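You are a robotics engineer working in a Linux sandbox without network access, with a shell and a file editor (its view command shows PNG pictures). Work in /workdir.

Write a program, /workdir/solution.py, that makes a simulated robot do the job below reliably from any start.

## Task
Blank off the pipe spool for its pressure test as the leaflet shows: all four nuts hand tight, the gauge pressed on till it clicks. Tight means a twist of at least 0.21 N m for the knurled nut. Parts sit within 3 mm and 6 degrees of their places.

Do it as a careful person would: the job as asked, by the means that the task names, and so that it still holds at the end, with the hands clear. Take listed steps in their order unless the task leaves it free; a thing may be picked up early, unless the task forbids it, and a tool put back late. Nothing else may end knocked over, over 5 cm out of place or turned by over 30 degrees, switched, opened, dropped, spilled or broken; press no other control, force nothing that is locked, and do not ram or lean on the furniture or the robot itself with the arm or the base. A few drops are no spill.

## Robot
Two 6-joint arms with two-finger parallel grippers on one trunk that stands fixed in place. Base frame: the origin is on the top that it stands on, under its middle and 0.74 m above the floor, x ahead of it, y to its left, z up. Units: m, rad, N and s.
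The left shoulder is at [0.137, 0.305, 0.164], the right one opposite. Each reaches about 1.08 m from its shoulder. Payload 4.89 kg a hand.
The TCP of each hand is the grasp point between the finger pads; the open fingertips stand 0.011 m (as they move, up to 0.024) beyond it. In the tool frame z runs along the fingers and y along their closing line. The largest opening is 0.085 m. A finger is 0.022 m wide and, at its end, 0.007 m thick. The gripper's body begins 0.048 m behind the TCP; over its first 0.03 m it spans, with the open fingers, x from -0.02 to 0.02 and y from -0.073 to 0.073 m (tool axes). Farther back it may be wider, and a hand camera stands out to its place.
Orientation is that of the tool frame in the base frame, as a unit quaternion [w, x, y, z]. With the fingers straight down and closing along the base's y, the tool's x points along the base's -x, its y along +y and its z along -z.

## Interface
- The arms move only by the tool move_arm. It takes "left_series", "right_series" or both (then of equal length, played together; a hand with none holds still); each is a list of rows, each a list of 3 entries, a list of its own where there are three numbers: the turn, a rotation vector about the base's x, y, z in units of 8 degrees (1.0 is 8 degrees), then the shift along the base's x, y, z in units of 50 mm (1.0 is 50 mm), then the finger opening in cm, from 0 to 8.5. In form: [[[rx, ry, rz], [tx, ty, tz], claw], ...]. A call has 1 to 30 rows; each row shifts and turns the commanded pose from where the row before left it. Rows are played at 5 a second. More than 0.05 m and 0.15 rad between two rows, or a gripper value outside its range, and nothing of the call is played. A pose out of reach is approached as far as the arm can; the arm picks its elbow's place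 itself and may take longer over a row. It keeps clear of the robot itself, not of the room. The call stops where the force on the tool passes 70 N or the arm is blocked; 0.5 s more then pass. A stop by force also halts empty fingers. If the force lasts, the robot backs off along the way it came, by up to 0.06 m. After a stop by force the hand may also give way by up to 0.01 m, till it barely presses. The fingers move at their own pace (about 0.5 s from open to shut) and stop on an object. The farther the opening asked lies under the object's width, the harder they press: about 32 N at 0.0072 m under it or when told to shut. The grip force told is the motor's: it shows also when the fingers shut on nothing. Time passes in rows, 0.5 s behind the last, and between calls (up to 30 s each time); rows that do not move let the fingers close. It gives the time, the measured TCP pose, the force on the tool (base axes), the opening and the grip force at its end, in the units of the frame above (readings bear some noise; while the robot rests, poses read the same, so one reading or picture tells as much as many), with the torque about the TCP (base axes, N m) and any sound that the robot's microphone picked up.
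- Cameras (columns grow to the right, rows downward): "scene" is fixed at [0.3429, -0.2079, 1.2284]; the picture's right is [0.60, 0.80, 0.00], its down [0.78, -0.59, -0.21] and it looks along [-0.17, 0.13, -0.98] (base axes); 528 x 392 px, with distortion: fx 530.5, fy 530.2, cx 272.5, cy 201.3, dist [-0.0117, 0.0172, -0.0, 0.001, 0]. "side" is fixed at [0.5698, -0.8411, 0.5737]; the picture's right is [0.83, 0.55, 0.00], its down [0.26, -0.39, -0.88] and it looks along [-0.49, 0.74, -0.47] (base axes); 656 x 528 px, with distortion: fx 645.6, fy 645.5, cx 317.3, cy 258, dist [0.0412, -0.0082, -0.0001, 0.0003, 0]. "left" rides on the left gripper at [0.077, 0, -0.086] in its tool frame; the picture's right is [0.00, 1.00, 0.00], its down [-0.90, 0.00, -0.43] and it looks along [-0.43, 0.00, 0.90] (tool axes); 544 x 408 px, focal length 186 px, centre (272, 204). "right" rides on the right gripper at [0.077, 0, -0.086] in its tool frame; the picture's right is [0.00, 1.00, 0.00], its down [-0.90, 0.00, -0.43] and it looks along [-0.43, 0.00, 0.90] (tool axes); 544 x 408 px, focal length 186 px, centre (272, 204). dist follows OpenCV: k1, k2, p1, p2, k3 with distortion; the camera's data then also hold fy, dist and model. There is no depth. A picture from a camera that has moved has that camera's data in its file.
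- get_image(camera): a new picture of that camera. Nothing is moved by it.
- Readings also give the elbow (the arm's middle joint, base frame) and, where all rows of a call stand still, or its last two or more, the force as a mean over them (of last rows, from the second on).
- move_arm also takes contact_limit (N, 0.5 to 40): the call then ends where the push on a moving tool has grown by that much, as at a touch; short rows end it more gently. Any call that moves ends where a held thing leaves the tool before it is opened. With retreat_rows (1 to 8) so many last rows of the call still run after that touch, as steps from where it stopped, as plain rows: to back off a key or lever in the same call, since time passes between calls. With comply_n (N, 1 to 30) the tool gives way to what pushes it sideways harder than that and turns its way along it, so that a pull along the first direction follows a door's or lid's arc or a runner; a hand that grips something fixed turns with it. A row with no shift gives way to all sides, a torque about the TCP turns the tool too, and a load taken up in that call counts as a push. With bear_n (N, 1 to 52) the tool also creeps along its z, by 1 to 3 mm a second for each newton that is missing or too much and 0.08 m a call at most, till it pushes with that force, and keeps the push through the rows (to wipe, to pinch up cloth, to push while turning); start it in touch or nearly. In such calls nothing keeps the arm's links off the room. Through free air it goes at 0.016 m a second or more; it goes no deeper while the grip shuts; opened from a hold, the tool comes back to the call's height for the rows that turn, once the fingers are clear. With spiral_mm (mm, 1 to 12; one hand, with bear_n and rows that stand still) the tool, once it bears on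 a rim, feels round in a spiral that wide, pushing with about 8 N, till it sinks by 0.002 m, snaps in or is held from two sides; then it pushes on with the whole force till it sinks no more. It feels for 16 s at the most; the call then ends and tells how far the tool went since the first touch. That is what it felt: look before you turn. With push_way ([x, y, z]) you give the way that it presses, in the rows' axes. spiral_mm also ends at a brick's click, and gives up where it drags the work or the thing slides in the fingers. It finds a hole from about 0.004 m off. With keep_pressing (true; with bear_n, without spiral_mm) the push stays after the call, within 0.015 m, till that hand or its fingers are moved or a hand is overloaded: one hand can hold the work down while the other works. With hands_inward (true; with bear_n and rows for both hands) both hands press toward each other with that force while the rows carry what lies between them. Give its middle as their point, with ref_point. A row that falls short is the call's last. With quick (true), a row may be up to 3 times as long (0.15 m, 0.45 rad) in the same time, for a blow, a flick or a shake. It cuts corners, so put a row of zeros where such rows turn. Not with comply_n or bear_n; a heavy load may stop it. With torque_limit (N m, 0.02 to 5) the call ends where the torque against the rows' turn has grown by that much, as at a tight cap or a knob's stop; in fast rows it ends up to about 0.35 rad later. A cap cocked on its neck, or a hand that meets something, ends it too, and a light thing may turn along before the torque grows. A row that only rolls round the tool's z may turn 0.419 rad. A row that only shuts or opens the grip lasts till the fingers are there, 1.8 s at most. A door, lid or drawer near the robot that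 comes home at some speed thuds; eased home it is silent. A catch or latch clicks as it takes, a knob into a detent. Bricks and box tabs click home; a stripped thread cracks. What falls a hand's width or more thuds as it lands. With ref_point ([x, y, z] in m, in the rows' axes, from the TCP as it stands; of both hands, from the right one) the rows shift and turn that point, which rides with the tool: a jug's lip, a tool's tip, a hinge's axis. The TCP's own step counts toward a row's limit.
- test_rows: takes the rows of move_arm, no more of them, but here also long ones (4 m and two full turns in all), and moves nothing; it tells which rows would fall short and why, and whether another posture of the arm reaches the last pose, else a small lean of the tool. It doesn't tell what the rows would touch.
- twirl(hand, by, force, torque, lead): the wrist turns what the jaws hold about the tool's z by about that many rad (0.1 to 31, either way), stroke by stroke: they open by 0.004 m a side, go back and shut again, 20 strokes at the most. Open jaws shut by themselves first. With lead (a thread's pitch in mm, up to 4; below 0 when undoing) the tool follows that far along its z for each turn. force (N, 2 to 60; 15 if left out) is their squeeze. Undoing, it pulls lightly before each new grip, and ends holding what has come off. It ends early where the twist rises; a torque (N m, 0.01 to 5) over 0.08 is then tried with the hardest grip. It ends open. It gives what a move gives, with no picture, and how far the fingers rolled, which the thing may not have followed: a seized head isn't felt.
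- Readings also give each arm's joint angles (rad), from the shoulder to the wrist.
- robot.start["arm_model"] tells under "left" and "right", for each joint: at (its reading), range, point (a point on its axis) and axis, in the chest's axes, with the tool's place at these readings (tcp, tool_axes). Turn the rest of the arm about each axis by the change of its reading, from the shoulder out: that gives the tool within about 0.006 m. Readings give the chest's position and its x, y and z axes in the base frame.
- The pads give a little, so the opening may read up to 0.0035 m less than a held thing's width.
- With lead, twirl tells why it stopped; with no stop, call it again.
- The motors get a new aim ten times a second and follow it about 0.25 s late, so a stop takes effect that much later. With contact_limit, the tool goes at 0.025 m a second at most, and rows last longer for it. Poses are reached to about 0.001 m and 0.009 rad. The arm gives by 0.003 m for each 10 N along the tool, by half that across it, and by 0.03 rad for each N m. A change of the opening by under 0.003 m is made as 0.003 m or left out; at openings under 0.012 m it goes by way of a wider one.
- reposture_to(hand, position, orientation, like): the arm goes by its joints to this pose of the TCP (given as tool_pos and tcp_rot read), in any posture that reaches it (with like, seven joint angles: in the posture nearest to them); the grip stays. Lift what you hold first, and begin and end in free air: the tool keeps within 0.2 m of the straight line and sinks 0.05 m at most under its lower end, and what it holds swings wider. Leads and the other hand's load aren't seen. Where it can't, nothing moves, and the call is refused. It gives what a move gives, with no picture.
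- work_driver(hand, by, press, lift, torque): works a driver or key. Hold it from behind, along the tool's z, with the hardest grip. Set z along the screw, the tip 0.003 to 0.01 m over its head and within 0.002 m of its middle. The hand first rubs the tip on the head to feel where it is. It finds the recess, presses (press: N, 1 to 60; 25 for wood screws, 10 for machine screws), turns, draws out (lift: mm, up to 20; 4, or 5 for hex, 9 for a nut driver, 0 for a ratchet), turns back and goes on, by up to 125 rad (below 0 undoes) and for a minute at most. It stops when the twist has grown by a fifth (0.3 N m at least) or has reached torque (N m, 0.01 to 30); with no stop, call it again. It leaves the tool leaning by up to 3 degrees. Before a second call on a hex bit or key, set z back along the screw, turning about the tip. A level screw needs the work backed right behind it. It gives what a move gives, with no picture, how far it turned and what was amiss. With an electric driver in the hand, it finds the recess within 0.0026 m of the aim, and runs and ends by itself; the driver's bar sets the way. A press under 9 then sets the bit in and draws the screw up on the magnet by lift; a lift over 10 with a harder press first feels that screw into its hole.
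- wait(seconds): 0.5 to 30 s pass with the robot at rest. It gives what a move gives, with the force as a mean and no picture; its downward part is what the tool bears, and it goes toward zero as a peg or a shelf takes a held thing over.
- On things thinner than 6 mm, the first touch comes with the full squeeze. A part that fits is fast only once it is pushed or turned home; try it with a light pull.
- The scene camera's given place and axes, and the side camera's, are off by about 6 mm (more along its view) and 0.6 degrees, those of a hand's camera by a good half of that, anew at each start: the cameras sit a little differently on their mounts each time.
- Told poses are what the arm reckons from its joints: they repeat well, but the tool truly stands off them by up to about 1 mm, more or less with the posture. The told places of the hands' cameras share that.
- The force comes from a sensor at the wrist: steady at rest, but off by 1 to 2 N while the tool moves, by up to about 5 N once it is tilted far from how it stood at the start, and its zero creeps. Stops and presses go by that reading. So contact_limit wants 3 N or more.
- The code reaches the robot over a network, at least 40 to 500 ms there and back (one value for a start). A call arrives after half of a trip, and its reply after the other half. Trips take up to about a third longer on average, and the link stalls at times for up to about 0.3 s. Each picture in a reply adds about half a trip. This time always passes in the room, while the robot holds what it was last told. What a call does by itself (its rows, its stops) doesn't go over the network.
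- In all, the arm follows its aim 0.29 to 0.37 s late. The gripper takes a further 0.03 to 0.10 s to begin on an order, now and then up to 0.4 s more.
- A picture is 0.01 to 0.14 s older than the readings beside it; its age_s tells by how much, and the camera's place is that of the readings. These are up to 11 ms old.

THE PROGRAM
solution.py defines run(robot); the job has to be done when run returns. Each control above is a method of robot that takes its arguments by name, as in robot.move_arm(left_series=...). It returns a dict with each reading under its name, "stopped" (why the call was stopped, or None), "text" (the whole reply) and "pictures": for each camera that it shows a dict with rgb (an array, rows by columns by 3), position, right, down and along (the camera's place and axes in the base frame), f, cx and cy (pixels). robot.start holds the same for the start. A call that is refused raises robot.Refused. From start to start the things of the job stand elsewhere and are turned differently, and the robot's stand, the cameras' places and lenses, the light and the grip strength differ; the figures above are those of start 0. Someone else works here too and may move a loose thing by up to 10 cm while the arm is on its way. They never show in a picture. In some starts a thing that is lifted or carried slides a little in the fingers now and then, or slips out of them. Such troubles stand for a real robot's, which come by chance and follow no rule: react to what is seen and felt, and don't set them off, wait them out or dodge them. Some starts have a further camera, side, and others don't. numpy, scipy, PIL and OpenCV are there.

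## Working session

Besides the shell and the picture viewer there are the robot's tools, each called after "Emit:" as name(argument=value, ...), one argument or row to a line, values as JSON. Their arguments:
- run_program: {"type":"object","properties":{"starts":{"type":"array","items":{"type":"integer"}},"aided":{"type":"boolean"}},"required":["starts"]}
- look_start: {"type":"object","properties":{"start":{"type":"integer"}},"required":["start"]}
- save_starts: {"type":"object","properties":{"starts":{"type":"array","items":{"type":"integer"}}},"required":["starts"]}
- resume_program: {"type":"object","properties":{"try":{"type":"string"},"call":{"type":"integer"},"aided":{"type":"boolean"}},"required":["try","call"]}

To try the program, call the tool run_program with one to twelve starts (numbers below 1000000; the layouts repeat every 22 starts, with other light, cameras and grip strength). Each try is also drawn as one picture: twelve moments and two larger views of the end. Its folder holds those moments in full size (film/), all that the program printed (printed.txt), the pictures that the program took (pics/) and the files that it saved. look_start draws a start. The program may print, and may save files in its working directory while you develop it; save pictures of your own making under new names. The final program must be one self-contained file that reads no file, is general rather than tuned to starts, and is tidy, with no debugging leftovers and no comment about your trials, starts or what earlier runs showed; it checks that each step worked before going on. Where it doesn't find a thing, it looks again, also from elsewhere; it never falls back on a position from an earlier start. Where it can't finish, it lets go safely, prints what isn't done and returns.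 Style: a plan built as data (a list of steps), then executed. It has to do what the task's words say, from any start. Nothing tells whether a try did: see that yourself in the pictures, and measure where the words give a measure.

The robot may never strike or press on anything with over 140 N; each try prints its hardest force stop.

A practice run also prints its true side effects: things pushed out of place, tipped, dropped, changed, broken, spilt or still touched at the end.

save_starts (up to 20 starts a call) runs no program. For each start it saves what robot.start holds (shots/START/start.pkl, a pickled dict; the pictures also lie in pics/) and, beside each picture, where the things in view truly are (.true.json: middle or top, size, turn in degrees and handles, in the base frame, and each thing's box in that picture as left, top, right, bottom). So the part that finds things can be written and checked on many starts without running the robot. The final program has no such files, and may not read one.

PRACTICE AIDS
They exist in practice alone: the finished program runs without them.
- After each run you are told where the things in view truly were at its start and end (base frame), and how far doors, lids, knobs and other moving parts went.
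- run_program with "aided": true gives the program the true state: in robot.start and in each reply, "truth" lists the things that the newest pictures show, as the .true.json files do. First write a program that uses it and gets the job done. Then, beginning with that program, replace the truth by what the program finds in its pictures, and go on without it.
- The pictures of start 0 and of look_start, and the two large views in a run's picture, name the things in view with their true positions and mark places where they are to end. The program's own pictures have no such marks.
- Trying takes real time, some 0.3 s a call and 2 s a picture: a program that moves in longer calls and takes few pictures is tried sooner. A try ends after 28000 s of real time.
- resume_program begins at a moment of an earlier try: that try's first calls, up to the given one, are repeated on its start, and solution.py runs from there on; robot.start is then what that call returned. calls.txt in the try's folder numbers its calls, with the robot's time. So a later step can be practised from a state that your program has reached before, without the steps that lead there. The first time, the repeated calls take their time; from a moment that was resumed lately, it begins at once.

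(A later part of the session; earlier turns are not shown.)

```bash
cd /workdir && cat src/b_vision.py
```

```text
# ---------------------------------------------------------------- seeing

HAND_ROW = 305          # below this row of a picture there is only the hand
EDGE_FLOOR = 0.05       # weaker edges fade out
LENS_SPREAD = np.array([0.004] * 3 + [0.006] * 3)
TILE = 0.08
NO_SHIFT = np.zeros((1, 3))


def ramp(value, low, high):
    return np.clip((value - low) / (high - low), 0, 1)


def sample(image, pixels, zoom=1):
    """The image at these pixels; zero outside it."""
    grid = ((pixels + 0.5) * zoom - 0.5).astype(np.float32).reshape(-1, *pixels.shape[-2:])
    values = cv2.remap(image, grid, None, cv2.INTER_LINEAR) if grid.size else np.zeros(0)
    return values.reshape(pixels.shape[:-1] + image.shape[2:])


def doubled(normals):
    x, y = normals.T
    return np.stack([x * x - y * y, 2 * x * y], axis=1)


def lattice(low, high, step):
    xs, ys = (np.arange(a, b + step / 2, step) for a, b in zip(low[:2], high[:2]))
    return np.array([(x, y, 0.0) for x in xs for y in ys])


def freedom(*sizes):
    """Likely shifts along, and turns about, the base's axes."""
    return np.diag(sizes)[np.array(sizes) > 0]


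class View:
    """A hand camera's picture, as maps of edges and of colours."""

    def __init__(self, picture, lens, hand):
        self.told_eye = np.array(picture["position"], float)
        self.told_axes = np.array([picture[name] for name in ("right", "down", "along")], float)
        self.focal, self.centre = picture["f"], np.array([picture["cx"], picture["cy"]]) - 0.5
        self.correct(lens)
        rgb = np.asarray(picture["rgb"][:HAND_ROW], np.float32) + 4
        self.edges, self.ridges = self.edge_maps(rgb)
        self.colours = self.colour_maps(rgb)
        self.screen = np.full(rgb.shape[:2], 2.0, np.float32)      # the depth of what stands in the way
        for centre, radius in zip(hand[:, :3], hand[:, 3]):
            if self.depth(centre) > 0.045:
                self.cover(centre + (radius + 0.001) * Tube(0, 0, 1).ring(1, 0, 0.5)[0] @ self.axes)

    def correct(self, lens):
        """Allow for the camera sitting shifted and turned on its mount."""
        self.eye = self.told_eye + lens[:3] @ self.told_axes
        self.axes = spin(lens[3:]) @ self.told_axes

    def cover(self, points):
        shade = np.full_like(self.screen, 2.0)
        cv2.fillConvexPoly(shade, cv2.convexHull(self.project(points).round().astype(np.int32)),
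                           float(self.depth(points).mean()))
        self.screen = np.minimum(self.screen, shade)

    def behind(self, things):
        """The same view, knowing that these things hide what lies behind them."""
        view = copy(self)
        for thing in things:
            for tube in thing.shape.tubes:
                points = thing.world(tube.hull(0.001))
                if tube.low < tube.high and view.depth(points).min() > 0.02:
                    view.cover(points)
        return view

    @staticmethod
    def edge_maps(rgb):
        """Edge energy by doubled direction: as it is, and relative to the strongest edge near by."""
        fine = cv2.resize(np.sqrt(rgb / np.median(rgb)), None, fx=2, fy=2, interpolation=cv2.INTER_CUBIC)
        fine = cv2.GaussianBlur(fine, (0, 0), 1.0)
        dx, dy = (cv2.Sobel(fine, -1, *order, scale=0.25) for order in ((1, 0), (0, 1)))
        xx, yy, xy = (np.einsum("ijk,ijk->ij", a, b) for a, b in ((dx, dx), (dy, dy), (dx, dy)))
        edges = np.dstack([xx - yy, 2 * xy])
        return edges, edges / (cv2.dilate(xx + yy, np.ones((5, 5))) + EDGE_FLOOR ** 2)[..., None]

    @staticmethod
    def colour_maps(rgb):
        """How well each pixel fits each tint, with the grey bench as the measure."""
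        pixels = rgb[::4, ::4].reshape(-1, 3)
        plain = pixels[(pixels.min(1) > 0.7 * pixels.max(1)) & (pixels.sum(1) > np.median(pixels.sum(1)))]
        balanced = cv2.GaussianBlur(rgb, (0, 0), 0.7) / np.median(plain if len(plain) > 99 else pixels, axis=0)
        r, g, b = np.moveaxis(balanced, 2, 0)
        top, least = np.maximum(np.maximum(r, g), b), np.minimum(np.minimum(r, g), b)
        return {GREY: ramp(least / top, 0.65, 0.82), BRASS: ramp(b / r, 0.6, 0.48) * ramp(g / r, 0.48, 0.58),
                RED: ramp(np.maximum(g, b) / r, 0.62, 0.48), GREEN: ramp(g / np.maximum(r, b), 1.1, 1.25),
                BLACK: ramp(top, 0.8, 0.45)}

    def depth(self, points):
        return (points - self.eye) @ self.axes[2]

    def project(self, points):
        local = (points - self.eye) @ self.axes.T
        return self.centre + self.focal * local[..., :2] / np.maximum(local[..., 2:], 0.01)

    def locate(self, points, shifts=NO_SHIFT):
        """The pixels of the points for each shift, and whether nothing stands before them."""
        local = (((points - self.eye) @ self.axes.T).astype(np.float32)
                 + (shifts @ self.axes.T).astype(np.float32)[:, None])
        pixels = self.centre.astype(np.float32) + self.focal * local[..., :2] / np.maximum(local[..., 2:], 0.01)
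        return pixels, sample(self.screen, pixels) > np.maximum(local[..., 2], 0.01)

    def outline(self, thing):
        """The outline that the thing turns to the camera: points in its own frame, and normals."""
        points, tangents = thing.shape.outline(thing.local(self.eye))
        along = self.project(thing.world(points + 1e-4 * tangents)) - self.project(thing.world(points))
        return points, along[:, ::-1] * [1, -1] / (np.linalg.norm(along, axis=1)[:, None] + 1e-12)

    def evidence(self, thing, shifts):
        """For each shift: support and weight of the edges in four directions, and of each tint."""
        points, normals = self.outline(thing)
        some = slice(None, None, 1 if len(shifts) == 1 else len(points) // 70 + 1)
        pixels, free = self.locate(thing.world(points[some]), shifts)
        ways = doubled(normals[some])
        fits = np.einsum("spk,pk->sp", sample(self.ridges, pixels, 2), ways.astype(np.float32))
        shares = (1 + np.hstack([ways, -ways])) / len(ways)
        skin, tints = thing.shape.facing(thing.local(self.eye))
        some = slice(None, None, 1 if len(shifts) == 1 else len(skin) // 40 + 1)
        pixels, clear = self.locate(thing.world(skin[some]), shifts)
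        kinds = tints[some, None] == np.unique(thing.shape.tints)
        tinted = np.zeros(clear.shape)
        for tint in set(tints[some]):
            tinted[:, tints[some] == tint] = sample(self.colours[tint], pixels[:, tints[some] == tint])
        return (fits * free) @ shares, free @ shares, (tinted * clear) @ kinds, clear @ (1.0 * kinds)

    def match(self, thing, reach):
        """Outline points with the nearest good edge of each: points, pixels, normals, weights."""
        points, normals = self.outline(thing)
        (pixels,), (free,) = self.locate(thing.world(points))
        steps = np.arange(-reach - 0.5, reach + 0.6, 0.5)
        energy = (sample(self.edges, pixels[:, None] + steps[:, None] * normals[:, None], 2)
                  * doubled(normals)[:, None]).sum(-1)
        strength = np.sqrt(np.maximum(energy, 0))
        before, here, after = strength[:, :-2], strength[:, 1:-1], strength[:, 2:]
        worth = (here > before) * (here >= after) * here / (here + EDGE_FLOOR)
        best = np.arange(len(points)), (worth * np.exp(-(steps[1:-1] / reach) ** 2)).argmax(1)
        bend = np.minimum(before[best] - 2 * here[best] + after[best], -1e-9)
        offsets = steps[1:-1][best[1]] + np.clip(0.25 * (before[best] - after[best]) / bend, -0.3, 0.3)
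        return points, pixels + offsets[:, None] * normals, normals, worth[best] ** 2 * free


def rate(thing, views, shifts=NO_SHIFT):
    """How well the pictures bear the thing out, from 0 to 1, for each shift of it."""
    edges, in_view, colours, bare = (sum(terms) for terms in zip(*(view.evidence(thing, shifts) for view in views)))
    edge = edges / (np.maximum(in_view, 0.7 * in_view.mean(1, keepdims=True)) + 0.05)
    colour = ((colours + 0.5) / (bare + 1)).prod(1) ** (1 / bare.shape[1])
    return (0.75 * edge.min(1) + 0.25 * edge.mean(1)) * colour * ramp(in_view.mean(1) / len(views), 0.1, 0.45)


def descend(posed, views, matches, guess, reach):
    """A few robust Gauss-Newton steps; each unknown is counted in units of its likely size."""
    def misses(amounts):
        thing = posed(amounts)
        return np.concatenate([((view.project(thing.world(points)) - pixels) * normals).sum(1)
                               for view, (points, pixels, normals, _) in zip(views, matches)])

    weights = np.concatenate([match[3] for match in matches])
    for _ in range(3):
        miss = misses(guess)
        slope = np.array([(misses(guess + step) - miss) / 1e-3 for step in 1e-3 * np.eye(len(guess))])
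        pull = slope * weights / (1 + (miss / (0.25 * reach)) ** 2)
        guess = guess - np.linalg.solve(pull @ slope.T + np.eye(len(guess)), pull @ miss + guess)
    return guess


def fit(thing, views, ways, reaches=(3.0, 2.0, 1.5, 1.5)):
    """Lay the thing's outline on the edges.  Each row of ways is a likely shift and turn."""
    def posed(amounts):
        change = amounts @ ways
        return thing.moved(change[:3], change[3:])

    guess = np.zeros(len(ways))
    for reach in reaches:
        guess = descend(posed, views, [view.match(posed(guess), reach) for view in views], guess, reach)
    return replace(posed(guess), score=float(rate(posed(guess), views)[0]))


def search(rests, views, low, high, tries=20):
    """The things that the views show between these corners, best first, starting from these poses."""
    peaks = []
    counts = np.ceil((high - low)[:2] / TILE)
    size = (high - low)[:2] / counts
    shifts = lattice(-size / 2, size / 2, 0.002)
    for tile in lattice((0.5, 0.5), counts - 0.5, 1.0):
        for rest in rests:
            thing = rest.moved(low + np.append(tile[:2] * size, 0.0))
            scores = rate(thing, views, shifts).reshape(len(np.unique(shifts[:, 0])), -1)
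            for index in np.flatnonzero((scores == maximum_filter(scores, 11)) & (scores > 0.04)):
                peaks.append((scores.flat[index], thing, shifts[index]))
    tried = []
    for _, thing, shift in sorted(peaks, key=lambda peak: -peak[0]):
        if sum(apart(thing.middle + shift, other.middle) < 0.012 for other in tried) < 4 + len(rests) // 8:
            tried.append(thing.moved(shift))
        if len(tried) == tries:
            break
    return distinct(sorted((settled(thing, views) for thing in tried), key=lambda thing: -thing.score))


def distinct(things):
    """Of things that stand in each other's place, only the first."""
    kept = []
    for thing in things:
        if all(apart(thing.middle, other.middle) > max(0.015, thing.shape.radius) for other in kept):
            kept.append(thing)
    return kept


def settled(thing, views):
    """The best pose near this one; it keeps its height and tilt unless the pictures clearly say otherwise."""
    firm = fit(thing, views, freedom(0.003, 0.003, 0.0003, 0, 0, 0.1))
    loose = fit(thing, views, freedom(0.003, 0.003, 0.004, 0.15, 0.15, 0.1))
    return max(firm, replace(loose, score=0.88 * loose.score), key=lambda one: one.score)


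def spun(thing, views):
    """The thing, turned about its axis to where its holes fit best."""
    turned = sorted((thing.moved(0.0, thing.axis * angle) for angle in np.radians(np.arange(-45, 45, 1.5))),
                    key=lambda one: -rate(one, views)[0])
    return max((fit(one, views, freedom(0.001, 0.001, 0.0003, 0.003, 0.003, 0.05), (2.0, 1.5))
                for one in [thing, *turned[:4]]), key=lambda one: one.score)


def nudged(thing, view, span=0.012):
    """The thing where this one picture shows it, if that is near by."""
    shifts = lattice((-span, -span), (span, span), 0.001)
    return fit(thing.moved(shifts[rate(thing, [view], shifts).argmax()]), [view],
               freedom(0.003, 0.003, 0.004, 0.01, 0.01, 0.03))


def calibrate(spool, views):
    """From several views of the spool: how the camera sits on its mount, and the spool's place."""
    def posed(amounts):
        for view in views:
            view.correct(amounts[:6] * LENS_SPREAD)
        return spool.moved(np.append(0.01 * amounts[6:8], 0.0), UP * 0.05 * amounts[8])

    guess = np.zeros(9)
    seen = [nudged(posed(guess), view) for view in views]
    for reach in (9.0, 4.0, 2.0, 1.5):
        guess = descend(posed, views, [view.match(thing, 1.5) for view, thing in zip(views, seen)], guess, reach)
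        seen = [posed(guess)] * len(views)
    return guess[:6] * LENS_SPREAD, replace(seen[0], score=float(rate(seen[0], views)[0]))


def resting(shape, heights, tilts=(0,), turns=(0,), twists=(0,)):
    """Poses at the origin: the middle at each height, tilted (degrees) toward each turn, twisted before."""
    poses = []
    for height, tilt, twist in product(heights, tilts, twists):
        for turn in turns if tilt % 180 or twist == twists[0] else ():
            rot = Rotation.from_euler("zyz", [twist, tilt, turn], degrees=True).as_matrix()
            poses.append(Thing(shape, UP * height - shape.middle * rot[:, 2], rot))
    return poses


def in_fingers(thing, view, tool):
    """The held thing as the picture shows it: slid across the pads, or swung between them too."""
    def best(turns, depths, sizes):
        shifts = np.array([a * x + b * z for a in np.arange(-0.009, 0.0091, 0.0006) for b in depths])
        swung = [thing.moved(spin(turn) @ lever - lever, turn) for turn in np.radians(turns) @ tool.rot.T]
        scores = np.array([rate(one, [view], shifts) for one in swung])
        ways = np.kron(np.eye(2), tool.rot.T) * np.array(sizes)[:, None]
        return max((fit(swung[k].moved(shifts[scores[k].argmax()]), [view], ways, (2.0, 1.5, 1.2))
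                    for k in np.argsort(-scores.max(1))[:3]), key=lambda one: one.score)

    x, y, z = tool.rot.T
    lever = y * (y @ (thing.middle - tool.pos))
    firm = best([(0, 0, 0)], [0.0], [0.0015, 0.0008, 0.0004, 0.012, 0.012, 0.02])
    if thing.shape.radius < 0.02:
        loose, margin = best([(0, twist, 0) for twist in range(-20, 21, 4)], [0.0],
                             [0.002, 0.0007, 0.0002, 0.02, 0.05, 0.03]), 1.7
    else:
        droops = (-20, -10, 0, 10, 20) if np.linalg.norm(lever) > 0.02 else (0,)
        loose, margin = best([(droop, twist, 0) for droop in droops for twist in range(-55, 56, 5)],
                             [0.0, 0.004, 0.008], [0.002, 0.001, 0.002, 0.04, 0.05, 0.03]), 1.35
    if loose.score > margin * firm.score:
        return loose
    slide, ray = firm.middle - thing.middle, firm.middle - view.eye
    if abs(slide @ x) > 0.003 and thing.shape.radius < 0.02:      # one picture can't tell this from sinking
        return firm.moved(-ray * (slide @ x) / (ray @ x))
    return firm.moved(-0.5 * slide) if np.linalg.norm(slide) < 0.002 else firm


def dial_votes(gauge, views):
    """Positive if the dial is on the gauge's x side, negative if on the other: it has marks, the back is bare."""
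    votes = 0
    for view, side in product(views, (1, -1)):
        face = np.array([(side * 0.0135, y, GAUGE.middle + z) for y, z, _ in lattice([-0.01] * 2, [0.01] * 2, 0.001)])
        (pixels,), (free,) = view.locate(gauge.world(face))
        if angle_between(view.eye - gauge.middle, side * gauge.rot[:, 0]) < 1.36 and free.mean() > 0.7:
            marks = np.percentile(np.linalg.norm(sample(view.edges, pixels, 2), axis=-1)[free], 90)
            votes += side if marks > 0.1 ** 2 else -side
    return votes


def side_nipple(view, spool, *fitted):
    """For each side of the spool: how plainly a brass nipple shows there."""
    def brass(points, quarter):
        points = spool.world(np.array(points) @ spin(UP * quarter * TAU / 4).T)
        (pixels,), (free,) = view.locate(points)
        for thing in (spool, *fitted):
            free &= ~thing.shape.hides(thing.local(points), thing.local(view.eye))
        return (sample(view.colours[BRASS], pixels) * free).max()

    on = [(x, 0.0, 0.038) for x in (0.057, 0.060, 0.063, 0.066)]
    off = [(0.066, -0.013, 0.038), (0.066, 0.013, 0.038), (0.078, 0.0, 0.038)]
    return np.array([max(0.0, brass(on, quarter) - brass(off, quarter)) ** 2 for quarter in range(4)])
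```

```bash
cd /workdir && for s in 2 7 8; do echo "== $s"; grep -n "close \|!!\|dragged" runs/046_start$s/say.txt | grep -B2 "no room\|in view\|not where" | cut -c1-200 | head -24; done; sed -n 1,30p data.py
```

```text
== 2
130:1578/1612   close washer(0.2266 0.2659 0.0215 t50 y-94 s0.49) err [-0.4  0.9  0.5] true tilt 131 yaw -88.0
139:1716/1758   close washer(0.2403 0.0196 0.0025 t0 y0 s0.69) err [ 0.3 -0.4 -0.5] true tilt 180 yaw -63.0
154:2006/2038 !! Trouble('the washer is not where it was') @ ['put_on', 'fetch', 'pick', 'pick', 'close_up'] [ 0.243  -0.1491  0.091 ] y0.00 l-0
166:2277/2300 !! Trouble('the washer is not where it was') @ ['put_on', 'fetch', 'pick', 'pick', 'close_up'] [0.2407 0.0141 0.0952] y1.53 l-0
178:2545/2522 !! Trouble('the washer is not where it was') @ ['put_on', 'fetch', 'pick', 'pick', 'close_up'] [ 0.0395 -0.0604  0.1361] y0.24 l0
190:2814/2729 !! Trouble('the washer is not where it was') @ ['put_on', 'fetch', 'pick', 'pick', 'close_up'] [0.1408 0.0151 0.1368] y1.57 l-0
202:3086/2942 !! Trouble('the washer is not where it was') @ ['put_on', 'fetch', 'pick', 'pick', 'close_up'] [0.1407 0.0266 0.0834] y-0.77 l0
214:3360/3174 !! Trouble('the washer is not where it was') @ ['put_on', 'fetch', 'pick', 'pick', 'close_up'] [ 0.0388 -0.1529  0.0826] y-1.45 l-0
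227:3643/3432   close washer(0.1996 -0.0467 0.0125 t2 y-0 s0.49) err [-0.4 -0.7 -0.5] true tilt 0 yaw 34.0
228:3643/3435 !! Trouble('there is no room for the hand') @ ['put_on', 'fetch', 'pick', 'pick', 'drag', 'choose'] [ 0.2304 -0.0985  0.1267] y-2.60 l0
--
352:4988/4738 !! Trouble('the nut is not upright') @ ['put_on', 'fetch'] [ 0.0911 -0.2065  0.1702] y-0.50 l60
358:5017/4763   close nut(0.0798 -0.1996 0.0169 t0 y-0 s0.40) err [-0.2  0.4 -0.1] true tilt 0 yaw 45.0
368:5099/4816 !! Trouble('the nut is not where it was') @ ['put_on', 'fetch', 'pick', 'pick', 'close_up'] [0.1557 0.2827 0.0968] y-0.22 l-0
380:5450/5158 !! Trouble('the nut is not where it was') @ ['put_on', 'fetch', 'pick', 'pick', 'close_up'] [0.1557 0.282  0.0981] y-0.21 l-0
== 7
7:  96/ 101   close gasket(0.0348 -0.2972 0.0179 t0 y0 s0.51) err [-0.2 -0.2 -0.1] true tilt 0 yaw 93.0
16: 147/ 153 !! Trouble('the cover is not where it was') @ ['put_on', 'fetch', 'pick', 'pick', 'close_up'] [ 0.2052 -0.2171  0.0956] y-1.56 l-0
--
125:1212/1292   close washer(0.1524 0.2111 0.0106 t0 y-0 s0.66) err [ 0.4  0.1 -0.4] true tilt 0 yaw 96.0
141:1501/1589   close washer(0.1322 -0.0340 0.0128 t4 y-0 s0.48) err [ 0.2 -0.  -0.2] true tilt 0 yaw 145.0
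142:1501/1593 !! Trouble('there is no room for the hand') @ ['put_on', 'fetch', 'pick', 'pick', 'drag', 'choose'] [0.1777 0.0046 0.1276] y-0.86 l0
148:1531/1619   close washer(0.1322 -0.0342 0.0121 t3 y-0 s0.58) err [ 0.2 -0.2 -0.9] true tilt 0 yaw 145.0
149:1531/1626 !! Trouble('there is no room for the hand') @ ['put_on', 'fetch', 'pick', 'pick', 'drag', 'choose'] [0.157 0.02  0.128] y-3.56 l-0
155:1557/1650   close washer(0.1324 -0.0343 0.0127 t3 y-0 s0.60) err [ 0.4 -0.3 -0.3] true tilt 0 yaw 145.0
156:1557/1657 !! Trouble('there is no room for the hand') @ ['put_on', 'fetch', 'pick', 'pick', 'drag', 'choose'] [0.1049 0.0184 0.1276] y-2.66 l0
162:1584/1681   close washer(0.1324 -0.0343 0.0126 t3 y-0 s0.59) err [ 0.4 -0.3 -0.4] true tilt 0 yaw 145.0
163:1584/1684 !! Trouble('there is no room for the hand') @ ['put_on', 'fetch', 'pick', 'pick', 'drag', 'choose'] [0.105  0.019  0.1274] y-2.66 l0
169:1610/1707   close washer(0.1325 -0.0344 0.0127 t2 y-0 s0.56) err [ 0.5 -0.4 -0.3] true tilt 0 yaw 145.0
170:1610/1714 !! Trouble('there is no room for the hand') @ ['put_on', 'fetch', 'pick', 'pick', 'drag', 'choose'] [0.1048 0.0192 0.1281] y-2.66 l-0
176:1638/1740   close washer(0.1324 -0.0343 0.0129 t3 y-0 s0.57) err [ 0.4 -0.3 -0.1] true tilt 0 yaw 145.0
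177:1638/1743 !! Trouble('there is no room for the hand') @ ['put_on', 'fetch', 'pick', 'pick', 'drag', 'choose'] [0.1053 0.0181 0.1274] y-2.67 l0
183:1665/1766   close washer(0.1326 -0.0342 0.0131 t2 y-0 s0.54) err [ 0.6 -0.2  0.1] true tilt 0 yaw 145.0
184:1665/1770 !! Trouble('there is no room for the hand') @ ['put_on', 'fetch', 'pick', 'pick', 'drag', 'choose'] [0.1049 0.0181 0.1285] y-2.66 l-0
== 8
237:2483/2810   close nut(0.1240 -0.2663 0.0249 t0 y-0 s0.43) err [-1.  -0.3 -0.1] true tilt 0 yaw -103.0
253:2816/3170   close nut(0.1314 0.0334 0.0254 t89 y90 s0.21) err [-0.3 -0.6  0.3] true tilt 90 yaw -176.0
254:2816/3173 !! Trouble('there is no room for the hand') @ ['put_on', 'fetch', 'pick', 'pick', 'drag', 'choose'] [ 0.1853 -0.004   0.1382] y1.16 l-0
260:2844/3200   close nut(0.1309 0.0338 0.0252 t88 y90 s0.14) err [-0.8 -0.2  0. ] true tilt 90 yaw -176.0
261:2844/3203 !! Trouble('there is no room for the hand') @ ['put_on', 'fetch', 'pick', 'pick', 'drag', 'choose'] [0.1866 0.0119 0.1412] y1.19 l0
267:2871/3230   close nut(0.1295 0.0381 0.0150 t90 y92 s0.12) err [ -2.3   4.1 -10. ] true tilt 90 yaw -176.0
268:2871/3232 !! Trouble('there is no room for the hand') @ ['put_on', 'fetch', 'pick', 'pick', 'drag', 'choose'] [0.1866 0.0109 0.1402] y1.17 l0
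274:2899/3260   close nut(0.1303 0.0298 0.0210 t25 y-45 s0.09) err [-3.1  2.3 -8.5] true tilt 90 yaw -176.0
275:2899/3263 !! Trouble('there is no room for the hand') @ ['put_on', 'fetch', 'pick', 'pick', 'drag', 'choose'] [0.186  0.0154 0.13  ] y1.17 l0
281:2928/3293   close nut(0.1310 0.0339 0.0247 t88 y89 s0.15) err [-0.7 -0.1 -0.5] true tilt 90 yaw -176.0
282:2928/3296 !! Trouble('there is no room for the hand') @ ['put_on', 'fetch', 'pick', 'pick', 'drag', 'choose'] [0.1895 0.0248 0.1359] y1.46 l-0
288:2956/3324   close nut(0.1312 0.0339 0.0247 t88 y90 s0.13) err [-0.6 -0.1 -0.5] true tilt 90 yaw -176.0
289:2956/3327 !! Trouble('there is no room for the hand') @ ['put_on', 'fetch', 'pick', 'pick', 'drag', 'choose'] [0.1861 0.0103 0.14  ] y1.19 l0
295:2983/3353   close nut(0.1311 0.0340 0.0250 t89 y90 s0.15) err [-0.7 -0.  -0.1] true tilt 90 yaw -176.0
296:2983/3355 !! Trouble('there is no room for the hand') @ ['put_on', 'fetch', 'pick', 'pick', 'drag', 'choose'] [0.1864 0.0113 0.1403] y1.18 l0
import pickle, glob, cv2, numpy as np
def load(run):
    L=pickle.load(open(f'/workdir/runs/{run}/log.pkl','rb'))
    fs=sorted(f for f in glob.glob(f'/workdir/runs/{run}/pics/*.png') if not f.split('/')[-1].startswith('000_'))
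    fs.sort(key=lambda f:int(f.split('/')[-1].split('_')[0]))
    for l,f in zip(L,fs):
        l['file']=f; l['cam']['rgb']=cv2.imread(f)[:,:,::-1].copy()
        assert int(l['cam']['rgb'].astype(int).sum())==l['sum'],(f,l['tag'])
    return L
def show(L,tags,out='v/a.png',cols=4,crop=None,z=1):
    from montage import montage
    S=[l for l in L if any(t in l['tag'] for t in tags)]
    ims=[l['cam']['rgb'][:,:,::-1] for l in S]
    if crop: ims=[i[crop[0]:crop[1],crop[2]:crop[3]] for i in ims]
    if z!=1: ims=[cv2.resize(i,None,fx=z,fy=z,interpolation=cv2.INTER_CUBIC) for i in ims]
    cv2.imwrite(out,montage(ims,cols,[l['tag'] for l in S]))
def callof(run,tag):
    L=pickle.load(open(f'/workdir/runs/{run}/log.pkl','rb'))
    C=[int(l.split()[0]) for l in open(f'/workdir/runs/{run}/calls.txt') if 'get_image' in l]
    return [c for l,c in zip(L,C) if l['tag']==tag]
RUNS=['014_start0']+['016_start%d'%s for s in (1,3,10,14,17)]+['017_start%d'%s for s in (2,4,5,6,7,8,9,11,12,15,16,19)]
def one(run,tags):
    L=pickle.load(open(f'/workdir/runs/{run}/log.pkl','rb'))
    fs=[f for f in glob.glob(f'/workdir/runs/{run}/pics/*.png') if not f.split('/')[-1].startswith('000_')]
    fs.sort(key=lambda f:int(f.split('/')[-1].split('_')[0]))
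    out=[]
    for l,f in zip(L,fs):
        if tags(l['tag']) if callable(tags) else l['tag'] in tags:
            l['cam']['rgb']=cv2.imread(f)[:,:,::-1].copy(); l['run']=run
            assert int(l['cam']['rgb'].astype(int).sum())==l['sum'],(f,l['tag'])
```

```bash
cd /workdir && for f in runs/0{16,17,19,2?,3?}_start*/printed.txt; do d=$(dirname $f); if grep -q "INJECT\|injected" $d/solution.py 2>/dev/null; then continue; fi; l=$(grep -i "left the\|leaves the\|no longer\|slipped\|lost" $f | head -3 | cut -c1-150); [ -n "$l" ] && echo "$d: $l"; done; ls runs | cut -c1-3 | uniq -c | tr '\n' ' '
```

```text
runs/016_start10: 221 LOST washer2 [([0.186, 0.115, 0.099], 0), ([0.115, 0.045, 0.099], 0), ([0.108, -0.22, 0.011], 0), ([0.073, -0.273, 0.021], 0)]
231 LOST washer2 [([0.186, 0.115, 0.099], 0), ([0.115, 0.045, 0.099], 0), ([0.108, -0.22, 0.011], 0), ([0.073, -0.273, 0.021], 0)]
241 LOST washer2 [([0.186, 0.115, 0.099], 0), ([0.115, 0.045, 0.099], 0), ([0.108, -0.22, 0.011], 0), ([0.073, -0.273, 0.021], 0)]
runs/016_start3: 257 LOST washer3 [([0.185, -0.044, 0.099], 0), ([0.115, -0.115, 0.099], 0), ([0.186, -0.115, 0.099], 0), ([0.2, 0.27, 0.011], 0)]
268 LOST washer3 [([0.185, -0.044, 0.099], 0), ([0.115, -0.115, 0.099], 0), ([0.186, -0.115, 0.099], 0), ([0.2, 0.27, 0.011], 0)]
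279 LOST washer3 [([0.185, -0.044, 0.099], 0), ([0.115, -0.115, 0.099], 0), ([0.186, -0.115, 0.099], 0), ([0.2, 0.27, 0.011], 0)]
runs/017_start12: 265 LIFT the left arm was held up: stopped in row 5 (left hand): the held thing left the tool; the commanded pose is now the measured one clock: 300.6
266 LOST washer3 [([0.186, 0.116, 0.099], 0), ([0.115, 0.045, 0.099], 0), ([0.185, 0.045, 0.099], 0), ([0.076, -0.275, 0.023], 26)]
280 LOST washer3 [([0.186, 0.116, 0.099], 0), ([0.115, 0.045, 0.099], 0), ([0.185, 0.045, 0.099], 0), ([0.08, -0.277, 0.021], 50)]
runs/017_start16: 366 LOST nut1 [([0.135, -0.045, 0.123], 0), ([0.185, 0.115, 0.02], 0), ([0.058, 0.246, 0.02], 0), ([0.11, 0.227, 0.02], 0)]
runs/017_start19: 50 LIFT the left arm was held up: stopped in row 4 (left hand): the held thing left the tool; the commanded pose is now the measured one clock: 63.3
51 LOST gasket [([0.008, -0.231, 0.012], 14)]
189 LIFT the right arm was held up: stopped in row 5 (right hand): the held thing left the tool; the commanded pose is now the measured one clock: 205
runs/017_start4: 57 LIFT the left arm was held up: stopped in row 5 (left hand): the held thing left the tool; the commanded pose is now the measured one clock: 76.6
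58 LOST gasket [([0.1, -0.269, 0.015], 10)]
runs/017_start5: 437 LOST nut3 [([0.185, 0.089, 0.13], 25), ([0.115, 0.045, 0.123], 0), ([0.185, 0.045, 0.123], 0), ([0.186, -0.252, 0.02], 0)]
runs/017_start7: 285 LOST nut0 [([0.174, 0.12, 0.02], 0), ([0.127, 0.162, 0.02], 0), ([0.057, 0.228, 0.02], 0), ([0.129, 0.259, 0.02], 0)]
runs/017_start8: 183 LOST washer1 [([0.185, 0.116, 0.099], 0), ([0.122, -0.208, 0.011], 0), ([0.073, -0.211, 0.021], 0), ([0.073, -0.273, 0.021], 0)]
runs/019_start0: lay the gasket on: the left arm was held up: stopped in row 4 (left hand): the held thing left the tool; the commanded pose is now the measured one
lay the gasket on: the gasket has left the fingers
runs/020_start0: lay the gasket on: the left arm was held up: stopped in row 1 (left hand): the held thing left the tool; the commanded pose is now the measured one
runs/020_start10: lay the gasket on: the right arm was held up: stopped in row 5 (right hand): the held thing left the tool; the commanded pose is now the measured one
put washer 2 on: the left arm was held up: stopped in row 7 (left hand): the held thing left the tool; the commanded pose is now the measured one
runs/021_start0: <run_path>.Trouble: the left arm was held up: stopped in row 1 (left hand): the held thing left the tool; the commanded pose is now the measured one
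runs/022_start0: put washer 4 on: the right arm was held up: stopped in row 6 (right hand): the held thing left the tool; the commanded pose is now the measured one
runs/022_start17: set the gauge on: the left arm was held up: stopped in row 4 (left hand): the held thing left the tool; the commanded pose is now the measured one
runs/028_start4: 0.015 0 0.03 z 0.0232 0.0242 f 3 gap 0.0205 LOST -0.0253 0
0.015 0.003 0.03 z 0.0233 0.0242 f 10 gap 0.0201 LOST -0.0797 0
<run_path>.Trouble: the left arm was held up: stopped in row 1 (left hand): the held thing left the tool; the commanded pose is now the measured one
runs/029_start4: 0.017 0 0 z 0.0232 0.0243 f 3 gap 0.0205 LOST -0.0585 0
0.013 0.0 0 z 0.0234 0.0243 f 3 gap 0.0205 LOST -0.0533 8
runs/033_start46: put washer 3 on: the right arm was held up: stopped in row 5 (right hand): the held thing left the tool; the commanded pose is now the measured one
put nut 1 on: the right arm was held up: stopped in row 5 (right hand): the held thing left the tool; the commanded pose is now the measured one
put nut 4 on: the right arm was held up: stopped in row 6 (right hand): the held thing left the tool; the commanded pose is now the measured one
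runs/033_start55: put washer 4 on: the left arm was held up: stopped in row 8 (left hand): the held thing left the tool; the commanded pose is now the measured one
runs/035_start51: lay the gasket on: the left arm was held up: stopped in row 7 (left hand): the held thing left the tool; the commanded pose is now the measured one
runs/036_start57: put nut 1 on: the left arm was held up: stopped in row 6 (left hand): the held thing left the tool; the commanded pose is now the measured one
runs/036_start59: put nut 4 on: the left arm was held up: stopped in row 6 (left hand): the held thing left the tool; the commanded pose is now the measured one
runs/036_start65: put washer 1 on: the left arm was held up: stopped in row 5 (left hand): the held thing left the tool; the commanded pose is now the measured one
runs/036_start73: lay the gasket on: the left arm was held up: stopped in row 7 (left hand): the held thing left the tool; the commanded pose is now the measured one
put nut 1 on: the right arm was held up: stopped in row 5 (right hand): the held thing left the tool; the commanded pose is now the measured one
runs/039_start100: put nut 2 on: the left arm was held up: stopped in row 5 (left hand): the held thing left the tool; the commanded pose is now the measured one
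put nut 4 on: the left arm was held up: stopped in row 15 (left hand): the held thing left the tool; the commanded pose is now the measured one
runs/039_start102: put washer 1 on: the right arm was held up: stopped in row 5 (right hand): the held thing left the tool; the commanded pose is now the measured one
runs/039_start105: put washer 2 on: the left arm was held up: stopped in row 18 (left hand): the held thing left the tool; the commanded pose is now the measured one
put washer 4 on: the left arm was held up: stopped in row 3 (left hand): the held thing left the tool; the commanded pose is now the measured one
put washer 4 on: the left arm was held up: stopped in row 3 (left hand): the held thing left the tool; the commanded pose is now the measured one
runs/039_start107: put the cover on: the left arm was held up: stopped in row 6 (left hand): the held thing left the tool; the commanded pose is now the measured one
      1 003       1 004       2 005       1 006       1 007       1 008       1 009       1 010       2 011       1 012       1 013       1 014       1 015       5 016      12 017      12 018       2 019      12 020       1 021      12 022       1 023       1 024       3 025       1 026      10 027       1 028       1 029       1 030       1 031       6 032      12 033       8 034       3 035      12 036       2 037       1 038      12 039       1 041       1 042       1 043       1 044       1 045       8 046 
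```

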